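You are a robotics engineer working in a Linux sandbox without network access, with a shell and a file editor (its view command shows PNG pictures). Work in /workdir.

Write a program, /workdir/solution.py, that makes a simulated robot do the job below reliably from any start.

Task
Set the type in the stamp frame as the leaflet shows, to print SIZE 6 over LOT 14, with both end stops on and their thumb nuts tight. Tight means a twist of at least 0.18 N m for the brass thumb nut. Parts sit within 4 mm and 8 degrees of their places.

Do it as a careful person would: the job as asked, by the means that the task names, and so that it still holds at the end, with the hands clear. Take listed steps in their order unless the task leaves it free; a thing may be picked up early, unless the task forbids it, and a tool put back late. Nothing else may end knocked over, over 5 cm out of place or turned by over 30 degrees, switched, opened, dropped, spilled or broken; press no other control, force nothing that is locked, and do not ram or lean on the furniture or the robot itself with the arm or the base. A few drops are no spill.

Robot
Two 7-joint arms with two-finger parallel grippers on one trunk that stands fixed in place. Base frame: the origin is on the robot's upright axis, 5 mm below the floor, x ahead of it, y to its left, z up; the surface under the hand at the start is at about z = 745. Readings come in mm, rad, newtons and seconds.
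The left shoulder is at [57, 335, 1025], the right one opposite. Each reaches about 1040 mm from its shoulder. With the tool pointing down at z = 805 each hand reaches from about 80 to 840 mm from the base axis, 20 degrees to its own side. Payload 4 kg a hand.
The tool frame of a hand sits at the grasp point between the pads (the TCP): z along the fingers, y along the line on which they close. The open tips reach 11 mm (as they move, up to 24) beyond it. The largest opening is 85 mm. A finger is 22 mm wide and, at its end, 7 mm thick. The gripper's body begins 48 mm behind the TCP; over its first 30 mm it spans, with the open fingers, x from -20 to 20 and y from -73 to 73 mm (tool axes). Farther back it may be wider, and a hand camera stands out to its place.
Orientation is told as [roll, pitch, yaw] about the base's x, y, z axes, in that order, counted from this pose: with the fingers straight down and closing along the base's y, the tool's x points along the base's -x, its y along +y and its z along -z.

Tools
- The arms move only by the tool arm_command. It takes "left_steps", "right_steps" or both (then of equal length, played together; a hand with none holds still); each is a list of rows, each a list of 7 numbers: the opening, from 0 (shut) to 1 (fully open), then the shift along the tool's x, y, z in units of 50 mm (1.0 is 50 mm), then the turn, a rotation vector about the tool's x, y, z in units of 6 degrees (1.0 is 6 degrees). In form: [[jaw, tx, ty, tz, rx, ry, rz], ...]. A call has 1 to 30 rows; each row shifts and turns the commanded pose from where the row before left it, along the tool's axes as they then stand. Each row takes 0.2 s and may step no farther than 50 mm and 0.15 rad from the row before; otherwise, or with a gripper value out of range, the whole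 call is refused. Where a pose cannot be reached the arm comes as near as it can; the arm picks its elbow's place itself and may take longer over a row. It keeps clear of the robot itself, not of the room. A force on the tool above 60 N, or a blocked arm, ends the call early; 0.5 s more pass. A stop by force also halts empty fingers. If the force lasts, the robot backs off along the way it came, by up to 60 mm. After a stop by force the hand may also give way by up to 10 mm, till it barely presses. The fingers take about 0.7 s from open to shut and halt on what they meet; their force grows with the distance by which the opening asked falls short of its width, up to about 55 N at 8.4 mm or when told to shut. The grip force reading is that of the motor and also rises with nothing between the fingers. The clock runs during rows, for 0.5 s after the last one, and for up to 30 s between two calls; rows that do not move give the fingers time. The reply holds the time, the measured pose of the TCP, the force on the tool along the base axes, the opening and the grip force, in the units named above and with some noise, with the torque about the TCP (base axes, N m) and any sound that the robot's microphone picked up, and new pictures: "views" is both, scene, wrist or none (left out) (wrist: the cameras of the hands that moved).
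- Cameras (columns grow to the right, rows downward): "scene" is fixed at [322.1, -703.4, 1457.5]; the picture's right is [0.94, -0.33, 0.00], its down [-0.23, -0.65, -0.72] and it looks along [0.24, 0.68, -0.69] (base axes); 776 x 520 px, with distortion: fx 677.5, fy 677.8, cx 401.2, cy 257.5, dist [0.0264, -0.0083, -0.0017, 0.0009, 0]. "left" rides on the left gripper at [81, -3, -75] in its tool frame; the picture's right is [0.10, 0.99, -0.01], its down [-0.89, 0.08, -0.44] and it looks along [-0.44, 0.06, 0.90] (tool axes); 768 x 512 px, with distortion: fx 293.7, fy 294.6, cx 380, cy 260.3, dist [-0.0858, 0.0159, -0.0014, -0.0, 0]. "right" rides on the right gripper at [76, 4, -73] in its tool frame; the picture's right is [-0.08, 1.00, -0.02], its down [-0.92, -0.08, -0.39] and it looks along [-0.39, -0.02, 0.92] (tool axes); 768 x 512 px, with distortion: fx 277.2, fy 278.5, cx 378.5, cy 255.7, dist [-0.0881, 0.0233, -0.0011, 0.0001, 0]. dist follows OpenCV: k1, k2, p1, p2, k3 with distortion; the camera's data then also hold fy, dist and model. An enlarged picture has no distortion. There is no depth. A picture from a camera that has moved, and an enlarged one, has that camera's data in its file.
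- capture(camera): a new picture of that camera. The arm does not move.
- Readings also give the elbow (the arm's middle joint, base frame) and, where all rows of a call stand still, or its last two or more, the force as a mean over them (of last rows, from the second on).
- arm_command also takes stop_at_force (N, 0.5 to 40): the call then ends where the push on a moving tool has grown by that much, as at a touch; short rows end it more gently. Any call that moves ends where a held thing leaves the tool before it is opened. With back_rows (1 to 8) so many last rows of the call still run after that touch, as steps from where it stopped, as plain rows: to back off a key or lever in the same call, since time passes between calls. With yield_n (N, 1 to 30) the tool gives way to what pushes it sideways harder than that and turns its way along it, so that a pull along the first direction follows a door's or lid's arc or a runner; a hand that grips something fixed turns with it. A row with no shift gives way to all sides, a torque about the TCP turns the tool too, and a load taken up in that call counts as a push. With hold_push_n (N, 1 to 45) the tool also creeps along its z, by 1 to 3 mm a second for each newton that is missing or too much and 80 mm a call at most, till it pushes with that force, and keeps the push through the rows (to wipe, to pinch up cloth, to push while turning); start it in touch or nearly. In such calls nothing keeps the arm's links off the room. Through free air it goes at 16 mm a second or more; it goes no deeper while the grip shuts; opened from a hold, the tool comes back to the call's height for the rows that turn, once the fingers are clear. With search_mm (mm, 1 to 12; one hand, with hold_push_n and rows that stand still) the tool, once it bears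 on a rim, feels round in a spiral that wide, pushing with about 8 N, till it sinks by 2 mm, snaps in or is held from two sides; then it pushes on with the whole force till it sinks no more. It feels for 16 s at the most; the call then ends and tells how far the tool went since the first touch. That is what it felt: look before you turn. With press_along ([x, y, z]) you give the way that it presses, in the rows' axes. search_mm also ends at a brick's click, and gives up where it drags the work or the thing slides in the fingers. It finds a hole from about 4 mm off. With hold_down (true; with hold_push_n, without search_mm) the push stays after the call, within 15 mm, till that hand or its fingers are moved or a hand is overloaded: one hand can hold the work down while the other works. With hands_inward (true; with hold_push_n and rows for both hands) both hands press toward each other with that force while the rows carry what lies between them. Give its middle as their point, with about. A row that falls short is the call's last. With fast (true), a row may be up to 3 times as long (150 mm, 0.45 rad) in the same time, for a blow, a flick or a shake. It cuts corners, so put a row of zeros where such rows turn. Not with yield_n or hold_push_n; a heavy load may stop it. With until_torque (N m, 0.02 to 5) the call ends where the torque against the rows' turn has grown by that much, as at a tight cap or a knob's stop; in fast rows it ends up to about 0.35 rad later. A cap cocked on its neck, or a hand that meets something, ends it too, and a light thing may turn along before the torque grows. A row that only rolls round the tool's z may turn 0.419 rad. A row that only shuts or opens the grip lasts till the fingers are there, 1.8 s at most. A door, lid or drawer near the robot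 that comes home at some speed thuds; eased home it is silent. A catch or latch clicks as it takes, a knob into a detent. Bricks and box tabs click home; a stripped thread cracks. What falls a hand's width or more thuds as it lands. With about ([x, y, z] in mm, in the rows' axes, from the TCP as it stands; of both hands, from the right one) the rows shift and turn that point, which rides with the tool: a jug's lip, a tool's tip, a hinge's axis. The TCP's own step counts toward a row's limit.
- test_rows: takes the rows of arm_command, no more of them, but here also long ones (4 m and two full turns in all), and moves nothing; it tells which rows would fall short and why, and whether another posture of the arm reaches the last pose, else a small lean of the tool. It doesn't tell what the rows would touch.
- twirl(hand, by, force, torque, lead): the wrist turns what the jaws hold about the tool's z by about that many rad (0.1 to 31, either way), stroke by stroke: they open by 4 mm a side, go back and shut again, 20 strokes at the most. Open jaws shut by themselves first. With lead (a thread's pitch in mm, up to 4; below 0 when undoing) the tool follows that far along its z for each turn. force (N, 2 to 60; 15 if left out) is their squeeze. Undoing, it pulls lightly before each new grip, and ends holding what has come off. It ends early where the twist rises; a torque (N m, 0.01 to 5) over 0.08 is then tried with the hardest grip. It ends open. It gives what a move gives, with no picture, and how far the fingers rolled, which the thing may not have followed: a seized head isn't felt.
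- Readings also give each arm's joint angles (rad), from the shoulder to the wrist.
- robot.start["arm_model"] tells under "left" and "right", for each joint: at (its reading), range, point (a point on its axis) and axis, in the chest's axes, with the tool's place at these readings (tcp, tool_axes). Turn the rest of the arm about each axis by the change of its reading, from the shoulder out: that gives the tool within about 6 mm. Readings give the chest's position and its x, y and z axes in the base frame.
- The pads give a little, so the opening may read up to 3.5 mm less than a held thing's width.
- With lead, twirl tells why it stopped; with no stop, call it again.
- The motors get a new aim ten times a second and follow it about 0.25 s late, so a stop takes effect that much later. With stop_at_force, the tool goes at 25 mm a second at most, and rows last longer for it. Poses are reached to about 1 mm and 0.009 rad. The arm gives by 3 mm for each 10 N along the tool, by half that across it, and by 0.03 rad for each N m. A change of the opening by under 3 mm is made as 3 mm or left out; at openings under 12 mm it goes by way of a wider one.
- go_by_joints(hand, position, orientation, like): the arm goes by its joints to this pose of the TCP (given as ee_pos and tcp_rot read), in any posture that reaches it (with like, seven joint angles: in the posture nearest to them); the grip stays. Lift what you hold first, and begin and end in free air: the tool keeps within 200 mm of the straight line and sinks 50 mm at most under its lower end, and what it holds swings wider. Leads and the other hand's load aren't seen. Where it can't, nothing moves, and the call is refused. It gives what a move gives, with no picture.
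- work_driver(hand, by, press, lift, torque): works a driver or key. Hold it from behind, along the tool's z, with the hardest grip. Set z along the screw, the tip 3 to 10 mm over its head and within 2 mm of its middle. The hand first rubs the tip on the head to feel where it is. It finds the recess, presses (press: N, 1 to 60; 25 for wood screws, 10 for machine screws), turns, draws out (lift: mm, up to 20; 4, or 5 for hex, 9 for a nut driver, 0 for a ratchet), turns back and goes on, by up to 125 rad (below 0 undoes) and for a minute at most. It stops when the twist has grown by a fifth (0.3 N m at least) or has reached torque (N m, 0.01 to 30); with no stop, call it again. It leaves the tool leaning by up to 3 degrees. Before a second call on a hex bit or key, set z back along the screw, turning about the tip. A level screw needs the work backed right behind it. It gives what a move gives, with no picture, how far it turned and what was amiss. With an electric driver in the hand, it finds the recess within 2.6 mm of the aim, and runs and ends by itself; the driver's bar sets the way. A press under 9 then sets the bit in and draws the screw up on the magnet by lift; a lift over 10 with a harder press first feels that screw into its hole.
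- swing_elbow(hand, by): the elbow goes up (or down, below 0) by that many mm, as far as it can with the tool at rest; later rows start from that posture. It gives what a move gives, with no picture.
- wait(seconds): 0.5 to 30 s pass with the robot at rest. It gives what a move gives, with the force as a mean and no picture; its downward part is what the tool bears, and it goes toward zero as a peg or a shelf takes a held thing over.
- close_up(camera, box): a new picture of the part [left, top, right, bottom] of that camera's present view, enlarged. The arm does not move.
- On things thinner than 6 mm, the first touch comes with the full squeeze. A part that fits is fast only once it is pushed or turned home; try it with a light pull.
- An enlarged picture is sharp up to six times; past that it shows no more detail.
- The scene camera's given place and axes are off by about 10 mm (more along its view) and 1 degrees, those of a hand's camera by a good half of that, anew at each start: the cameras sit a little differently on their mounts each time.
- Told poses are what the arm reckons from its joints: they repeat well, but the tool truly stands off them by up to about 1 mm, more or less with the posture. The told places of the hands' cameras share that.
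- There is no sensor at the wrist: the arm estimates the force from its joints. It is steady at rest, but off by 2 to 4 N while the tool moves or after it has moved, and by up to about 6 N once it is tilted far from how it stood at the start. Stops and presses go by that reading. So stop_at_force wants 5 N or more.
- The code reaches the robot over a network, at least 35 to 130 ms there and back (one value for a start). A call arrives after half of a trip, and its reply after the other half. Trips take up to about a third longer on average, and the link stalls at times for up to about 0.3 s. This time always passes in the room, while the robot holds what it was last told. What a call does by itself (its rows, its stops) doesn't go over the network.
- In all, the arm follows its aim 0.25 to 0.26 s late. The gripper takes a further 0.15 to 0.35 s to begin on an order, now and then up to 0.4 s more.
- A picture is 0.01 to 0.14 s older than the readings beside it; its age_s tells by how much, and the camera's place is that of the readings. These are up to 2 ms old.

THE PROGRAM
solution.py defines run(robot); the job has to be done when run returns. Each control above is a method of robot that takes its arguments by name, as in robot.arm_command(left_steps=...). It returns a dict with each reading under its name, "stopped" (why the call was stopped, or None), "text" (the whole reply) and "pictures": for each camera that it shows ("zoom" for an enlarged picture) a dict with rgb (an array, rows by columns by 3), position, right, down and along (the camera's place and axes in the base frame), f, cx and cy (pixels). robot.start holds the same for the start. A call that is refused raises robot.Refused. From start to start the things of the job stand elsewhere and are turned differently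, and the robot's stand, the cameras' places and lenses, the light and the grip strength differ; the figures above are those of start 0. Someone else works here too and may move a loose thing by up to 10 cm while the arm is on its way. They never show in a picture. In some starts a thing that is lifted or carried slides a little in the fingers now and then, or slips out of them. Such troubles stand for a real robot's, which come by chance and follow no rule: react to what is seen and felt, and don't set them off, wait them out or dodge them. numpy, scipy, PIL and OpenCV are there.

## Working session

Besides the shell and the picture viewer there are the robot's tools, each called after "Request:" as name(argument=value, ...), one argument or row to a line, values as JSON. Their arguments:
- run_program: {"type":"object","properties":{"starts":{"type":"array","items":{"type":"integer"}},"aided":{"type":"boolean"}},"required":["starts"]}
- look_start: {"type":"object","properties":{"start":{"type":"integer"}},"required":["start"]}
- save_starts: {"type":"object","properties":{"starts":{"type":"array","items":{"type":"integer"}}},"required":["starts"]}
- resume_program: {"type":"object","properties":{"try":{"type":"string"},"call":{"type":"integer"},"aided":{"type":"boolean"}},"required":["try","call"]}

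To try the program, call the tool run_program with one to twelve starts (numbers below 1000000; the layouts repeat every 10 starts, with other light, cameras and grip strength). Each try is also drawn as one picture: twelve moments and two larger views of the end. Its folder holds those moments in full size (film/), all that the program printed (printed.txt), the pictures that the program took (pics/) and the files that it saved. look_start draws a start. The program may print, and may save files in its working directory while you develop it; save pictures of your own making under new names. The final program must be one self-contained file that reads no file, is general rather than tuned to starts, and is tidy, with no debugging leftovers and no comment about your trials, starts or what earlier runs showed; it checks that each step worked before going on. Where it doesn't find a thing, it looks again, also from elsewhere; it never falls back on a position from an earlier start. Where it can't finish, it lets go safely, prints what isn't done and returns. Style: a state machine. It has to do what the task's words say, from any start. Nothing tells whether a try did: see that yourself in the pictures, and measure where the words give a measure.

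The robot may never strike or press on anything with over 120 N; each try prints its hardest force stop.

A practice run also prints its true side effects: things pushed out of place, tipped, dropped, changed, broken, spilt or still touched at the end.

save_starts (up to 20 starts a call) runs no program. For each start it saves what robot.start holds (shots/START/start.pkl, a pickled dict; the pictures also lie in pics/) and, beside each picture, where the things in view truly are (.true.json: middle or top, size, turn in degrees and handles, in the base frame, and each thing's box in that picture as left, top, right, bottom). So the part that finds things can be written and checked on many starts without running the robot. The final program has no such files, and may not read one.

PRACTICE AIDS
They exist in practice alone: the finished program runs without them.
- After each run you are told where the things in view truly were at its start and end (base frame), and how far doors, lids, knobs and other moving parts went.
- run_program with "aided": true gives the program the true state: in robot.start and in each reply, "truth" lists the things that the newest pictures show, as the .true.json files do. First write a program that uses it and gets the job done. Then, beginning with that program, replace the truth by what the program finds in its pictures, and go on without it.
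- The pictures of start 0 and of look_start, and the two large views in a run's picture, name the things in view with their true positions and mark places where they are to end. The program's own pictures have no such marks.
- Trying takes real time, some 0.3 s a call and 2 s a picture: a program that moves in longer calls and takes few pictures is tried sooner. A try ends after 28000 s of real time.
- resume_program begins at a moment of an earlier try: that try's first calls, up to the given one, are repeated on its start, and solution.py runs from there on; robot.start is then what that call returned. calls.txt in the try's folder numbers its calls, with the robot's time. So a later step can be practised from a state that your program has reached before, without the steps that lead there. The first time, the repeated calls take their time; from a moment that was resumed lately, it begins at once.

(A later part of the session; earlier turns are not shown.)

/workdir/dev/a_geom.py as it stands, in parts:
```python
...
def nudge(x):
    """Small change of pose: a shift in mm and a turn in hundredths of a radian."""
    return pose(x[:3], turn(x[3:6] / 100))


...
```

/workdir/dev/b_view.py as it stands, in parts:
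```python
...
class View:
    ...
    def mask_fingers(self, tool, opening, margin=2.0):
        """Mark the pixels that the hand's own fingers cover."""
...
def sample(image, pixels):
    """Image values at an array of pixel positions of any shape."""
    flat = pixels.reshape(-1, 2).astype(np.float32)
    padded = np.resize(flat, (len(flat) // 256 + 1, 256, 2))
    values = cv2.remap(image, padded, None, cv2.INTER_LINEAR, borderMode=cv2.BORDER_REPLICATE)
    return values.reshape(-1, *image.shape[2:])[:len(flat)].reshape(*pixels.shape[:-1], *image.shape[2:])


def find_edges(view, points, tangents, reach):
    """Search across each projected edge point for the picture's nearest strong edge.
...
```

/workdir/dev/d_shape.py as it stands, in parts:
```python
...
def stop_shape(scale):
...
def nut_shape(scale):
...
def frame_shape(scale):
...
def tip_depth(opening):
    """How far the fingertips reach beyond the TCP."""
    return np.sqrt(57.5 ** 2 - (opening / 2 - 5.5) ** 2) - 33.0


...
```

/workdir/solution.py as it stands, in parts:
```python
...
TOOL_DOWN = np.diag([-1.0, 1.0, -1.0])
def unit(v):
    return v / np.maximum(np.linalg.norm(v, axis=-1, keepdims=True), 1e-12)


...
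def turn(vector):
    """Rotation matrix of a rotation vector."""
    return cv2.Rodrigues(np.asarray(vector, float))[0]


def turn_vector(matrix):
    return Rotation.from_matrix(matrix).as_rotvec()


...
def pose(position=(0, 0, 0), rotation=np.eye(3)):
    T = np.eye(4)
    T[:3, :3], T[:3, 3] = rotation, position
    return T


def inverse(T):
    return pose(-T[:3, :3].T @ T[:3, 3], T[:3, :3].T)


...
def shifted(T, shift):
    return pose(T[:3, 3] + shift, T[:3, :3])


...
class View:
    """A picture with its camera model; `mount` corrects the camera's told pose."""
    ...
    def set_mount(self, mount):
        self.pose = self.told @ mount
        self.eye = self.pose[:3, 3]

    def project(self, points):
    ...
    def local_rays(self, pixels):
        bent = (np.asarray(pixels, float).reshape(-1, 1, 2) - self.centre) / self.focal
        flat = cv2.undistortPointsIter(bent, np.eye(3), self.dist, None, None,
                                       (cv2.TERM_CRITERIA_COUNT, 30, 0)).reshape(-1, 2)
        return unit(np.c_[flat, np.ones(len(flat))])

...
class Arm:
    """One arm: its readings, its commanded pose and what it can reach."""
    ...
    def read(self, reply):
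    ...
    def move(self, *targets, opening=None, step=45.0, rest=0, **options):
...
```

View /workdir/v/m.png

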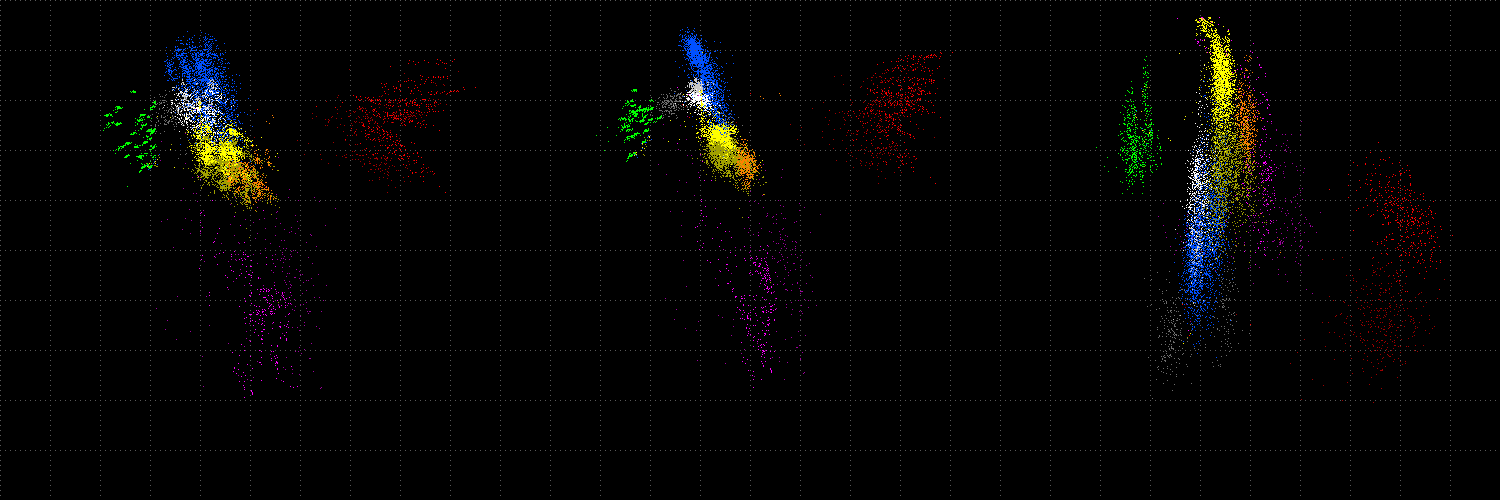

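```bash
cd /workdir; cat > dev/f_cal.py <<'E'
# ---------------------------------------------------------------- calibrating a hand camera

def match_features(views):
    """Features seen twice: the two told camera poses and the two rays of each match."""
    sift = cv2.SIFT_create(1500, contrastThreshold=0.02, enable_precise_upscale=True)
    features, matches = [], []
    for view in views:
        keys, marks = sift.detectAndCompute(cv2.cvtColor(view.rgb, cv2.COLOR_RGB2GRAY), view.clear)
        if len(keys) > 10:
            features.append((view.told, view.local_rays([key.pt for key in keys]), marks))
    for (A, rays_a, marks_a), (B, rays_b, marks_b) in itertools.combinations(features, 2):
        matches += [(A, B, rays_a[best.queryIdx], rays_b[best.trainIdx])
                    for best, second in cv2.BFMatcher().knnMatch(marks_a, marks_b, k=2)
                    if best.distance < 0.8 * second.distance]
    return [np.array(column) for column in zip(*matches)]


def cross_rays(matches, mount):
    """For each match: by how much its rays miss each other, where they meet, and at what angle."""
    A, B = matches[0] @ mount, matches[1] @ mount
    a, b = np.einsum("nij,nj->ni", A[:, :3, :3], matches[2]), np.einsum("nij,nj->ni", B[:, :3, :3], matches[3])
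    normal, base = np.cross(a, b), B[:, :3, 3] - A[:, :3, 3]
    distance = (np.cross(base, b) * normal).sum(1) / (normal ** 2).sum(1)
    return (base * unit(normal)).sum(1), A[:, :3, 3] + a * distance[:, None], np.linalg.norm(normal, axis=1)


def pad_edges(opening):
    """Points and tangents of the pads' edges that the hand's camera sees, in the tool's axes."""
    y, z = opening / 2, tip_depth(opening) + 0.2
    lines = [((-5, y + 0.2, z), (5, y + 0.2, z)), ((-11, y + 0.2, z - 33), (-11, y + 0.2, z - 7)),
             ((11, y + 1.5, z - 33), (11, y + 1.5, z - 7)), ((11, y + 6.8, z - 33), (11, y + 6.8, z - 16))]
    points = np.concatenate([np.linspace(a, b, 8) for a, b in lines])
    tangents = np.repeat([unit(np.subtract(b, a)) for a, b in lines], 8, 0)
    return np.r_[points, points * (1, -1, 1)], np.r_[tangents, tangents]


def calibrate(pictures, tools, opening):
    """A hand camera's true mounting and colour cast, and the points in the room that it saw.

    Features matched between the pictures give the mounting roughly; the pads, whose place
    in the tool is known, sharpen it, and their grey sides give the colour cast.
    """
    views = [View(picture) for picture in pictures]
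    for view, tool in zip(views, tools):
        view.mask_fingers(tool, opening, margin=10.0)
    matches = match_features(views)
    misses, points, _ = cross_rays(matches, np.eye(4))
    likely = (abs(misses) < 30) & (abs(points - (650, 0, 880)) < (500, 800, 200)).all(1)
    matches = [column[likely] for column in matches]
    x = np.zeros(6)
    for tolerance in (4, 1.5, 0.5):
        x = optimize.least_squares(lambda x: cross_rays(matches, nudge(x))[0], x,
                                   loss="cauchy", f_scale=tolerance).x
    misses = cross_rays(matches, nudge(x))[0]
    matches = [column[abs(misses) < 2] for column in matches]

    fingers = View({**pictures[0], "rgb": np.mean([view.rgb for view in views], 0)})
    told = np.array([inverse(tool) @ view.told for view, tool in zip(views, tools)])
    fingers.told = pose(told[:, :3, 3].mean(0), Rotation.from_matrix(told[:, :3, :3]).mean().as_matrix())
    edges, tangents = pad_edges(opening)

    def residuals(x, found, normals, strengths):
        fingers.set_mount(nudge(x))
        misses = cross_rays(matches, nudge(x))[0]
        return np.r_[10 * misses / np.sqrt(len(misses) * (1 + (misses / 0.7) ** 2)),
                     2 * strengths * ((fingers.project(edges) - found) * normals).sum(1)]

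    for reach in (3, 2, 1.5, 1, 1):
        fingers.set_mount(nudge(x))
        x = optimize.least_squares(residuals, x, args=find_edges(fingers, edges, tangents, reach),
                                   loss="cauchy", f_scale=reach / 2).x
    fingers.set_mount(nudge(x))
    grey = [(11, side * (opening / 2 + 4.2), z) for side in (1, -1) for z in range(-20, 0)]
    cast = np.median(sample(fingers.tone, fingers.project(grey)), 0)
    misses, points, angles = cross_rays(matches, nudge(x))
    return nudge(x), cast - cast[1], points[(abs(misses) < 1) & (angles > 0.2)]


E
cat > dev/x_phys.py <<'E'
import time, json, pickle
def run(robot):
    arms={n:Arm(robot,n) for n in('left','right')}
    def tool(a,x,y,z,yaw,lean=0):
        return pose([x,y*a.side,z],turn(Z*yaw*a.side)@turn(Y*lean)@TOOL_DOWN)
    arms['left'].move(tool(arms['left'],330,430,1030,0.8))
    a=arms['right']; pics=[];tools=[]
    for v in [(500,300,970,0.15,0.15),(690,330,970,0.2,-0.1),(690,90,970,-0.15,-0.1),(430,70,950,-0.3,-0.25),(560,40,990,1.5,0.0),(660,220,990,3.0,0.0)]:
        a.move(tool(a,*v),rest=1); pics.append(robot.capture(camera='right')['pictures']['right']); tools.append(a.pose)
    a.mount,cast,pts=calibrate(pics,tools,a.width)
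    def look():
        r=robot.capture(camera='right'); v=View(r['pictures']['right'],a.mount); v.mask_fingers(a.pose,a.width)
        print('   T',[(t['name'][:9],t['centre'],t['yaw'],t['tilt']) for t in r['truth'] if t['name'] in('stamp frame','end stop','brass thumb nut') and t['centre'][0]<700]); return v
    def mv(tag,*T,**k):
        r=a.move(*T,**k); rep(tag,r,T[-1] if T else a.aim)
    def rep(tag,r,T):
        print(tag,np.round(a.pose[:3,3]-T[:3,3],1),'F',a.force,'M',r['right_wrist_torque'],'w',a.width,r['right_gripper_force'],'q7',a.joints[6],r['stopped'],{k:v for k,v in r.items() if not k.startswith(('left','right_','chest','truth','text','pictures','stopped','right joints'))})
    s=1.023; fr=frame_shape(s); st=stop_shape(s); nut=nut_shape(s)
    a.move(tool(a,558,-30,870,1.57),rest=1); v1=look()
    F,q=fit(fr,pose([558,12,744.5],turn(Z*np.radians(-88))),[v1],basis=LEVEL); print(F[:3,3],q)
    for sh,T,depth in((st,pose([497,-342,755],turn(Z*np.radians(-90))),8),(nut,pose([562,-183,758.5],turn(Z*np.radians(-90))),9)):
        w=2*sh.half[1]; G=pose([0,0,sh.half[2]-depth+tip_depth(w)],TOOL_DOWN)
        mv('hover',shifted(a.aim,Z*40),shifted(T@G,Z*70),opening=w+16,rest=1)
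        T,q=fit(sh,T,[look()],basis=LEVEL); print(T[:3,3],q)
        mv('down',shifted(T@G,Z*15)); mv('down',T@G,stop_at_force=8)
        mv('shut',opening=0,rest=1); G=inverse(T)@a.pose
        mv('lift',shifted(a.aim,Z*70),rest=1)
        P=F@pose([STUD_X*s,CHANNEL_Y*s,STUD_TOP*s+sh.half[2]])
        mv('carry',shifted(P@G,Z*20),rest=1); v=look()
        T2,q=fit(sh,a.pose@inverse(G),[v]); G2=inverse(T2)@a.pose; print('inhand',np.round((G@inverse(G2))[:3,3],2),np.round(turn_vector((G@inverse(G2))[:3,:3]),3),q)
        G[1,3]=0
        mv('above',shifted(P@G,Z*3),rest=1); e=(P@G)[:3,3]-a.pose[:3,3]; e[2]=0
        mv('on',shifted(P@G,e-Z*(36 if sh is st else 8)),stop_at_force=8); look()
        if sh is st: mv('open',opening=w+10,rest=1); mv('up',shifted(a.aim,Z*40))
    T=a.pose
    for i in range(3):
        r=a.read(robot.twirl(hand='right',by=12.57,lead=1.0,torque=0.25)); a.aim=a.pose; a.opening=a.width; rep('twirl',r,T); look()
E
cat dev/[a-f]_*.py dev/x_phys.py > solution.py
```

```text
(no output)
```

Request:
run_program(
  starts=[0],
  aided=true,
)

```text
start 0: the program ran to its end; ended at 221 s after 45 calls; force stops 0; side effects: the hand isn't clear of stamp nut1; picture: runs/007_start0/film.png
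truly, at the start (base frame, mm): stamp frame middle [558.0, 12.0, 770.0], turned -88.0 degrees; letter s block middle [678.0, -339.0, 765.0], turned 113.0 degrees; letter i block middle [456.0, 116.0, 757.0], turned 155.0 degrees; letter z block middle [433.0, 49.0, 757.0], turned 27.0 degrees; letter e block middle [799.0, 149.0, 757.0], turned 173.0 degrees; wide spacer middle [836.0, 228.0, 755.0], turned 87.0 degrees; figure six block middle [411.0, -153.0, 757.0], turned 68.0 degrees; letter l block middle [737.0, 110.0, 765.0], turned -10.0 degrees; letter o block middle [689.0, -36.0, 757.0], turned 147.0 degrees; letter t block middle [699.0, 39.0, 757.0], turned -177.0 degrees; narrow spacer middle [746.0, -15.0, 755.0], turned 106.0 degrees; figure one block middle [711.0, 269.0, 765.0], turned 42.0 degrees; figure four block middle [444.0, -46.0, 757.0], turned -81.0 degrees; end stop middle [775.0, 281.0, 762.0], turned 8.0 degrees; end stop middle [497.0, -342.0, 755.0], turned -90.0 degrees; brass thumb nut middle [751.0, 182.0, 758.0], turned -99.0 degrees
truly, at the end (base frame, mm): stamp frame middle [558.0, 12.0, 770.0], turned -88.0 degrees; letter s block middle [678.0, -338.0, 765.0], turned 114.0 degrees; letter i block middle [456.0, 116.0, 757.0], turned 155.0 degrees; letter z block middle [433.0, 49.0, 757.0], turned 27.0 degrees; letter e block middle [799.0, 149.0, 757.0], turned 173.0 degrees; wide spacer middle [836.0, 228.0, 755.0], turned 87.0 degrees; figure six block middle [411.0, -153.0, 757.0], turned 68.0 degrees; letter l block middle [737.0, 110.0, 765.0], turned -10.0 degrees; letter o block middle [689.0, -36.0, 757.0], turned 147.0 degrees; letter t block middle [699.0, 39.0, 757.0], turned -177.0 degrees; narrow spacer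 middle [746.0, -15.0, 755.0], turned 106.0 degrees; figure one block middle [711.0, 269.0, 765.0], turned 42.0 degrees; figure four block middle [444.0, -46.0, 757.0], turned -81.0 degrees; end stop middle [775.0, 281.0, 762.0], turned 8.0 degrees; end stop middle [587.0, 75.0, 770.0], turned -88.0 degrees; brass thumb nut middle [751.0, 182.0, 758.0], turned -99.0 degrees
01 -1.01 -0.47] [ 0.001 -0.005  0.001] 0.934893839854124
above [-0.9  0.3 -0. ] F [0.3 0.  0.1] M [0.14, -0.12, 0.0] w 32.8 53.6 q7 0.874 None {'t': 33.1}
on [-0.6  0.3  0.3] F [-0.1  1.3  1.6] M [-0.12, -0.15, -0.04] w 32.8 53.9 q7 0.871 None {'t': 35.2}
   T [('stamp fra', [558.0, 12.0, 770.0], -88.0, 0), ('end stop', [587.0, 75.0, 770.0], -88.0, 0)]
open [-0.6  0.2  0.2] F [0.2 1.5 0.5] M [-0.1, -0.15, -0.03] w 42.8 0.0 q7 0.871 None {'t': 36.6}
up [-0.4  0.3 -0.3] F [ 1.2  0.9 -1.6] M [-0.01, -0.06, 0.17] w 42.8 0.1 q7 0.876 None {'t': 37.4}
hover [-0.4  0.1 -0.1] F [0.  0.1 0.5] M [0.17, -0.17, -0.14] w 42.8 0.1 q7 1.134 None {'t': 39.6}
   T [('stamp fra', [558.0, 12.0, 770.0], -88.0, 0), ('end stop', [587.0, 75.0, 770.0], -88.0, 0)]
[ 562.19132485 -184.94921531  753.9947204 ] 0.7602704151077267
down [-0.6  0.5  0.1] F [-0.8  0.2 -0.1] M [0.1, -0.26, 0.11] w 42.8 0.1 q7 1.115 None {'t': 40.9}
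down [-0.5  0.6  0.3] F [0.1 0.1 0.8] M [-0.01, -0.09, 0.0] w 42.8 0.0 q7 1.11 None {'t': 42.1}
shut [0.  0.2 0.7] F [0.9 0.1 2. ] M [0.1, -0.26, 0.11] w 23.6 54.6 q7 1.11 None {'t': 43.5}
lift [-0.2 -0.1  0.6] F [-0.4  0.9  0.3] M [-0.07, -0.18, 0.05] w 23.6 54.4 q7 1.145 None {'t': 44.7}
carry [ 0.4  0.2 -0.6] F [ 1.   0.4 -1. ] M [0.06, -0.22, 0.12] w 23.6 54.7 q7 0.873 None {'t': 47.4}
   T [('stamp fra', [558.0, 12.0, 770.0], -88.0, 0), ('end stop', [587.0, 75.0, 770.0], -88.0, 0)]
inhand [ 3.56  0.05 -2.6 ] [ 0.029 -0.045  0.   ] 0.9453685590115128
above [-0.4  0.1  0.4] F [ 1.2  0.6 -0.1] M [-0.04, -0.03, 0.13] w 23.6 54.7 q7 0.867 None {'t': 49.3}
on [-0.3  0.8  3.8] F [-0.8 -0.2  3.7] M [-0.12, -0.19, 0.18] w 23.6 55.0 q7 0.867 None {'t': 50.4}
   T [('stamp fra', [558.0, 12.0, 770.0], -88.0, 0), ('end stop', [587.0, 75.0, 770.0], -88.0, 0)]
twirl [-0.2 -0.2 -7.4] F [0.  0.8 0.1] M [-0.05, -0.11, -0.01] w 35.6 0.1 q7 -2.033 None {'t': 100.4, 'fingers rolled': 12.566, 'strokes': 5}
   T [('stamp fra', [558.0, 12.0, 770.0], -88.0, 0), ('end stop', [587.0, 75.0, 770.0], -88.0, 0)]
twirl [ 0.2 -0.1 -9.4] F [-0.6 -0.1  0.2] M [0.16, -0.31, 0.02] w 35.6 0.0 q7 -2.053 None {'t': 160.4, 'fingers rolled': 12.566, 'strokes': 5}
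   T [('stamp fra', [558.0, 12.0, 770.0], -88.0, 0), ('end stop', [587.0, 75.0, 770.0], -88.0, 0)]
twirl [ -0.5  -0.1 -11.8] F [0.7 0.  0. ] M [0.06, -0.11, 0.07] w 35.6 0.2 q7 -2.058 None {'t': 221.3, 'fingers rolled': 12.566, 'strokes': 5}
   T [('stamp fra', [558.0, 12.0, 770.0], -88.0, 0), ('end stop', [587.0, 75.0, 770.0], -88.0, 0)]
```

```bash
cd /workdir; head -32 runs/007_start0/printed.txt | cut -c1-330
```

```text
   T [('stamp fra', [558.0, 12.0, 770.0], -88.0, 0), ('end stop', [497.0, -342.0, 755.0], -90.0, 0)]
[558.08843897  12.00620638 744.33804492] 0.7863099956333031
hover [-1.1  0.2 -0.1] F [0.6 0.9 0.6] M [-0.06, -0.15, -0.05] w 49.1 0.1 q7 1.433 None {'t': 23.4}
   T [('stamp fra', [558.0, 12.0, 770.0], -88.0, 0), ('end stop', [497.0, -342.0, 755.0], -90.0, 0)]
[ 496.96238139 -342.28345271  753.77576811] 0.8372695467640802
down [-0.5  0.5  0.1] F [ 0.6  0.4 -0.8] M [0.04, -0.03, 0.01] w 49.1 0.0 q7 1.4 None {'t': 24.7}
down [-0.8  0.4 -0.1] F [ 0.3  0.4 -0.4] M [0.09, -0.08, -0.01] w 49.1 0.0 q7 1.391 None {'t': 25.9}
shut [-0.9  0.5  0. ] F [ 0.6  0.2 -0.2] M [0.19, -0.15, -0.01] w 32.8 53.8 q7 1.391 None {'t': 27.8}
lift [-0.9  0.3  0.2] F [ 1.3  0.8 -0.5] M [-0.11, 0.04, 0.01] w 32.8 53.7 q7 1.424 None {'t': 29.0}
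carry [-0.4  0.8  0.8] F [ 0.  -0.5 -1.1] M [0.2, -0.11, 0.08] w 32.8 53.1 q7 0.876 None {'t': 31.9}
   T [('stamp fra', [558.0, 12.0, 770.0], -88.0, 0), ('end stop', [586.0, 76.0, 826.0], -88.0, 0)]
inhand [ 0.01 -1.01 -0.47] [ 0.001 -0.005  0.001] 0.934893839854124
above [-0.9  0.3 -0. ] F [0.3 0.  0.1] M [0.14, -0.12, 0.0] w 32.8 53.6 q7 0.874 None {'t': 33.1}
on [-0.6  0.3  0.3] F [-0.1  1.3  1.6] M [-0.12, -0.15, -0.04] w 32.8 53.9 q7 0.871 None {'t': 35.2}
   T [('stamp fra', [558.0, 12.0, 770.0], -88.0, 0), ('end stop', [587.0, 75.0, 770.0], -88.0, 0)]
open [-0.6  0.2  0.2] F [0.2 1.5 0.5] M [-0.1, -0.15, -0.03] w 42.8 0.0 q7 0.871 None {'t': 36.6}
up [-0.4  0.3 -0.3] F [ 1.2  0.9 -1.6] M [-0.01, -0.06, 0.17] w 42.8 0.1 q7 0.876 None {'t': 37.4}
hover [-0.4  0.1 -0.1] F [0.  0.1 0.5] M [0.17, -0.17, -0.14] w 42.8 0.1 q7 1.134 None {'t': 39.6}
   T [('stamp fra', [558.0, 12.0, 770.0], -88.0, 0), ('end stop', [587.0, 75.0, 770.0], -88.0, 0)]
[ 562.19132485 -184.94921531  753.9947204 ] 0.7602704151077267
down [-0.6  0.5  0.1] F [-0.8  0.2 -0.1] M [0.1, -0.26, 0.11] w 42.8 0.1 q7 1.115 None {'t': 40.9}
down [-0.5  0.6  0.3] F [0.1 0.1 0.8] M [-0.01, -0.09, 0.0] w 42.8 0.0 q7 1.11 None {'t': 42.1}
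shut [0.  0.2 0.7] F [0.9 0.1 2. ] M [0.1, -0.26, 0.11] w 23.6 54.6 q7 1.11 None {'t': 43.5}
lift [-0.2 -0.1  0.6] F [-0.4  0.9  0.3] M [-0.07, -0.18, 0.05] w 23.6 54.4 q7 1.145 None {'t': 44.7}
carry [ 0.4  0.2 -0.6] F [ 1.   0.4 -1. ] M [0.06, -0.22, 0.12] w 23.6 54.7 q7 0.873 None {'t': 47.4}
   T [('stamp fra', [558.0, 12.0, 770.0], -88.0, 0), ('end stop', [587.0, 75.0, 770.0], -88.0, 0)]
inhand [ 3.56  0.05 -2.6 ] [ 0.029 -0.045  0.   ] 0.9453685590115128
above [-0.4  0.1  0.4] F [ 1.2  0.6 -0.1] M [-0.04, -0.03, 0.13] w 23.6 54.7 q7 0.867 None {'t': 49.3}
on [-0.3  0.8  3.8] F [-0.8 -0.2  3.7] M [-0.12, -0.19, 0.18] w 23.6 55.0 q7 0.867 None {'t': 50.4}
   T [('stamp fra', [558.0, 12.0, 770.0], -88.0, 0), ('end stop', [587.0, 75.0, 770.0], -88.0, 0)]
twirl [-0.2 -0.2 -7.4] F [0.  0.8 0.1] M [-0.05, -0.11, -0.01] w 35.6 0.1 q7 -2.033 None {'t': 100.4, 'fingers rolled': 12.566, 'strokes': 5}
   T [('stamp fra', [558.0, 12.0, 770.0], -88.0, 0), ('end stop', [587.0, 75.0, 770.0], -88.0, 0)]
```

```bash
cd /workdir; ls; ls dev runs; wc -l dev/*.py; cat dev/a_geom.py dev/b_view.py dev/c_arm.py
```

```text
dev
pics
runs
shots
solution.py
start0
v
dev:
a_geom.py
b_view.py
base.py
c_arm.py
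cal0.pkl
cal1.pkl
col.pkl
d_shape.py
data.py
e_fit.py
env.py
f_cal.py
meas.pkl
mont.py
t_cal.py
t_cal2.py
t_meas.py
x_collect.py
x_geo.py
x_phys.py

runs:
002_start0
003_start0
004_start0
005_start1
005_start13
005_start16
005_start19
005_start2
005_start3
005_start4
005_start5
005_start6
005_start7
005_start8
005_start9
006_start0
007_start0
   70 dev/a_geom.py
   94 dev/b_view.py
   29 dev/base.py
   89 dev/c_arm.py
  229 dev/d_shape.py
   11 dev/data.py
   66 dev/e_fit.py
   32 dev/env.py
   78 dev/f_cal.py
   16 dev/mont.py
   60 dev/t_cal.py
   33 dev/t_cal2.py
   52 dev/t_meas.py
   34 dev/x_collect.py
   52 dev/x_geo.py
   37 dev/x_phys.py
  982 total
import itertools
from dataclasses import dataclass, field

import cv2
import numpy as np
from scipy import ndimage, optimize
from scipy.spatial.transform import Rotation

# ---------------------------------------------------------------- geometry

X, Y, Z = np.eye(3)
TOOL_DOWN = np.diag([-1.0, 1.0, -1.0])


def unit(v):
    return v / np.maximum(np.linalg.norm(v, axis=-1, keepdims=True), 1e-12)


def wrap(angle):
    return (angle + np.pi) % (2 * np.pi) - np.pi


def turn(vector):
    """Rotation matrix of a rotation vector."""
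    return cv2.Rodrigues(np.asarray(vector, float))[0]


def turn_vector(matrix):
    return Rotation.from_matrix(matrix).as_rotvec()


def swing(a, b):
    """Rotation vector of the shortest turn from direction a to direction b."""
    axis = np.cross(a, b)
    return unit(axis) * np.arctan2(np.linalg.norm(axis), a @ b)


def pose(position=(0, 0, 0), rotation=np.eye(3)):
    T = np.eye(4)
    T[:3, :3], T[:3, 3] = rotation, position
    return T


def inverse(T):
    return pose(-T[:3, :3].T @ T[:3, 3], T[:3, :3].T)


def apply(T, points):
    return np.asarray(points, float) @ T[:3, :3].T + T[:3, 3]


def shifted(T, shift):
    return pose(T[:3, 3] + shift, T[:3, :3])


def gap(A, B):
    """Distance and angle between two poses."""
    return (np.linalg.norm(A[:3, 3] - B[:3, 3]),
            np.linalg.norm(turn_vector(A[:3, :3].T @ B[:3, :3])))


def nudge(x):
    """Small change of pose: a shift in mm and a turn in hundredths of a radian."""
    return pose(x[:3], turn(x[3:6] / 100))


def corners(low, high):
    return np.array(list(itertools.product(*zip(low, high))), float)


# ---------------------------------------------------------------- pictures

class View:
    """A picture with its camera model; `mount` corrects the camera's told pose."""

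    def __init__(self, picture, mount=np.eye(4)):
        self.rgb = np.ascontiguousarray(picture["rgb"])
        self.tone = np.log(cv2.GaussianBlur(self.rgb.astype(np.float32), (0, 0), 0.6) + 15)
        self.size = np.array(self.rgb.shape[1::-1])
        self.focal = np.array([picture["f"], picture.get("fy", picture["f"])])
        self.centre = np.array([picture["cx"], picture["cy"]]) - 0.5
        self.dist = np.array(picture.get("dist", np.zeros(5)), float)
        axes = np.array([picture[name] for name in ("right", "down", "along")]).T
        self.told = pose(picture["position"], Rotation.from_matrix(axes).as_matrix())
        self.set_mount(mount)
        self.clear = np.pad(np.ones(self.size[::-1] - 8, np.uint8), 4)

    def set_mount(self, mount):
        self.pose = self.told @ mount
        self.eye = self.pose[:3, 3]

    def project(self, points):
        local = (np.asarray(points, float) - self.eye) @ self.pose[:3, :3]
        flat = local[..., :2] / np.maximum(local[..., 2:], 1.0)
        x, y = flat[..., 0], flat[..., 1]
        k1, k2, p1, p2, k3 = self.dist
        r2 = np.minimum(x * x + y * y, 4.0)
        radial = 1 + r2 * (k1 + r2 * (k2 + r2 * k3))
        bent = np.stack([x * radial + 2 * p1 * x * y + p2 * (r2 + 2 * x * x),
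                         y * radial + 2 * p2 * x * y + p1 * (r2 + 2 * y * y)], -1)
        return bent * self.focal + self.centre

    def mask_fingers(self, tool, opening, margin=2.0):
        """Mark the pixels that the hand's own fingers cover."""
        covered = np.pad(np.zeros(self.size[::-1] - 2, np.uint8), 1, constant_values=1)
        for piece in finger_pieces(opening):
            first, second = np.triu_indices(len(piece), 1)
            outline = self.project(apply(tool, np.linspace(piece[first], piece[second], 5).reshape(-1, 3)))
            cv2.fillConvexPoly(covered, cv2.convexHull(outline.astype(np.int32)), 1)
        size = 2 * round(margin * self.focal[0] / 110) + 1
        self.clear = 1 - cv2.dilate(covered, cv2.getStructuringElement(cv2.MORPH_ELLIPSE, (size, size)))

    def shows(self, points):
        ahead = unit(np.asarray(points) - self.eye) @ self.pose[:3, 2] > 0.47
        return ahead & (sample(self.clear, self.project(points)) > 0)

    def local_rays(self, pixels):
        bent = (np.asarray(pixels, float).reshape(-1, 1, 2) - self.centre) / self.focal
        flat = cv2.undistortPointsIter(bent, np.eye(3), self.dist, None, None,
                                       (cv2.TERM_CRITERIA_COUNT, 30, 0)).reshape(-1, 2)
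        return unit(np.c_[flat, np.ones(len(flat))])

    def rays(self, pixels):
        return self.local_rays(pixels) @ self.pose[:3, :3].T

    def on_level(self, pixels, z):
        rays = self.rays(pixels)
        return self.eye + rays * (z - self.eye[2]) / np.minimum(rays[:, 2:], -1e-3)


def sample(image, pixels):
    """Image values at an array of pixel positions of any shape."""
    flat = pixels.reshape(-1, 2).astype(np.float32)
    padded = np.resize(flat, (len(flat) // 256 + 1, 256, 2))
    values = cv2.remap(image, padded, None, cv2.INTER_LINEAR, borderMode=cv2.BORDER_REPLICATE)
    return values.reshape(-1, *image.shape[2:])[:len(flat)].reshape(*pixels.shape[:-1], *image.shape[2:])


def find_edges(view, points, tangents, reach):
    """Search across each projected edge point for the picture's nearest strong edge.

    Returns the pixels found, the normals (scaled to mm per pixel) and the edges' strengths.
    """
    pixels = view.project(points)
    along = unit(view.project(points + 0.5 * tangents) - pixels)
    normals = along[:, ::-1] * [1, -1]
    per_mm = view.focal[0] / ((points - view.eye) @ view.pose[:3, 2])
    span = np.maximum(reach * per_mm, 2.5)
    ticks = np.linspace(-1, 1, 33)
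    spread = np.maximum(0.5 * per_mm, 0.8)[:, None] * np.arange(-2, 3)
    grid = (pixels[:, None, None] + (span[:, None] * ticks)[:, :, None, None] * normals[:, None, None]
            + spread[:, None, :, None] * along[:, None, None])
    profile = sample(view.tone, grid).mean(2)
    slope = np.linalg.norm(ndimage.gaussian_filter1d(profile, max(1.0, 9 / np.median(span)), 1, 1, mode="nearest"), axis=2)
    slope *= 16 / span[:, None]
    before, here, after = slope[:, :-2], slope[:, 1:-1], slope[:, 2:]
    merit = (here >= before) * (here > after) * here / (here + 0.05) * np.exp(-ticks[1:-1] ** 2)
    rows, best = np.arange(len(points)), merit.argmax(1)
    before, here, after = before[rows, best], here[rows, best], after[rows, best]
    fine = np.clip(0.5 * (after - before) / np.maximum(2 * here - before - after, 1e-9), -1, 1)
    found = pixels + normals * (span * (ticks[best + 1] + fine / 16))[:, None]
    return found, normals / per_mm[:, None], here ** 2 / (here ** 2 + 0.025 ** 2)


# ---------------------------------------------------------------- arms

class Arm:
    """One arm: its readings, its commanded pose and what it can reach."""

    def __init__(self, robot, name):
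        self.robot, self.name = robot, name
        self.side = 1.0 if name == "left" else -1.0
        self.mount = np.eye(4)
        self.read(robot.start)
        self.aim, self.opening = self.pose, 85.0
        model = robot.start["arm_model"][name]
        chest = pose(robot.start["chest position"], np.array(robot.start["chest axes"]).T)
        points, tcp = apply(chest, model["point"]), apply(chest, model["tcp"])
        self.shoulder, elbow, wrist = points[1], points[3], points[5]
        self.upper = np.linalg.norm(elbow - self.shoulder)
        self.fore = np.linalg.norm(wrist - elbow)
        self.hand = np.linalg.norm(tcp - wrist)
        self.roll_sign = np.sign(chest[:3, :3] @ model["axis"][6] @ self.pose[:3, 2])
        self.roll_zero = 0.0
        self.roll_zero = self.joints[6] - self.posture(self.pose, self.swivel())[2]

    def read(self, reply):
        rotation = Rotation.from_euler("xyz", reply[self.name + "_tcp_rot"]).as_matrix()
        self.pose = pose(reply[self.name + "_ee_pos"], rotation @ TOOL_DOWN)
        self.force = np.array(reply[self.name + "_ft_force"])
        self.width = reply[self.name + "_width"]
        self.joints = reply[self.name + "_joint angles"]
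        self.elbow = np.array(reply[self.name + "_elbow"])
        return reply

    def elbow_plane(self, T):
        wrist = T[:3, 3] - self.hand * T[:3, 2]
        along = unit(wrist - self.shoulder)
        outward = self.side * unit(np.cross(Z, along))
        return wrist, along, self.side * np.cross(along, outward), outward

    def swivel(self):
        _, _, up, outward = self.elbow_plane(self.pose)
        upper_arm = self.elbow - self.shoulder
        return np.arctan2(upper_arm @ outward, upper_arm @ up)

    def posture(self, T, swivel=0.4):
        """Spare reach, bend of the wrist and roll of the last joint with the tool at T."""
        wrist, along, up, outward = self.elbow_plane(T)
        span = np.linalg.norm(wrist - self.shoulder)
        ahead = (span ** 2 + self.upper ** 2 - self.fore ** 2) / (2 * span)
        aside = np.sqrt(max(self.upper ** 2 - ahead ** 2, 0.0))
        elbow = self.shoulder + ahead * along + aside * (np.cos(swivel) * up + np.sin(swivel) * outward)
        forearm = unit(wrist - elbow) @ T[:3, :3]
        roll = wrap(self.roll_zero - self.roll_sign * np.arctan2(forearm[1], forearm[0]))
        return self.upper + self.fore - span, np.arccos(forearm[2]), roll

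    def between(self, A, B, step, roll):
        """Poses from A to B, turning the way round that keeps the last joint in its range."""
        lean = swing(A[:3, 2], B[:3, 2])
        twist = turn_vector((turn(lean) @ A[:3, :3]).T @ B[:3, :3])[2]
        shift = B[:3, 3] - A[:3, 3]
        options = []
        for angle in (twist, twist - np.copysign(2 * np.pi, twist)):
            count = int(max(np.linalg.norm(shift) / step, np.hypot(np.linalg.norm(lean), angle) / 0.145)) + 1
            poses = [pose(A[:3, 3] + t * shift, turn(t * lean) @ A[:3, :3] @ turn(t * angle * Z))
                     for t in np.arange(1, count + 1) / count]
            end = np.unwrap([roll] + [self.posture(T, self.swivel())[2] for T in poses])[-1]
            options.append((abs(end) + 0.05 * abs(angle), poses, end))
            if abs(end) < 2.9:
                break
        return min(options, key=lambda option: option[0])[1:]

    def move(self, *targets, opening=None, step=45.0, rest=0, **options):
        if opening is not None:
            self.opening = opening
        poses, roll = [self.aim], self.joints[6]
        for target in targets:
            more, roll = self.between(poses[-1], target, step, roll)
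            poses += more
        poses += poses[-1:] * rest
        steps = [inverse(A) @ B for A, B in zip(poses, poses[1:])]
        rows = [[float(v) for v in (self.opening / 85.0, *S[:3, 3] / 50, *np.degrees(turn_vector(S[:3, :3])) / 6)]
                for S in steps]
        for first in range(0, len(rows), 30):
            reply = self.read(self.robot.arm_command(**{self.name + "_steps": rows[first:first + 30]}, **options))
            if reply["stopped"]:
                break
        distance, angle = gap(self.pose, poses[-1])
        self.aim = self.pose if reply["stopped"] or distance > 3 or angle > 0.02 else poses[-1]
        return reply
```

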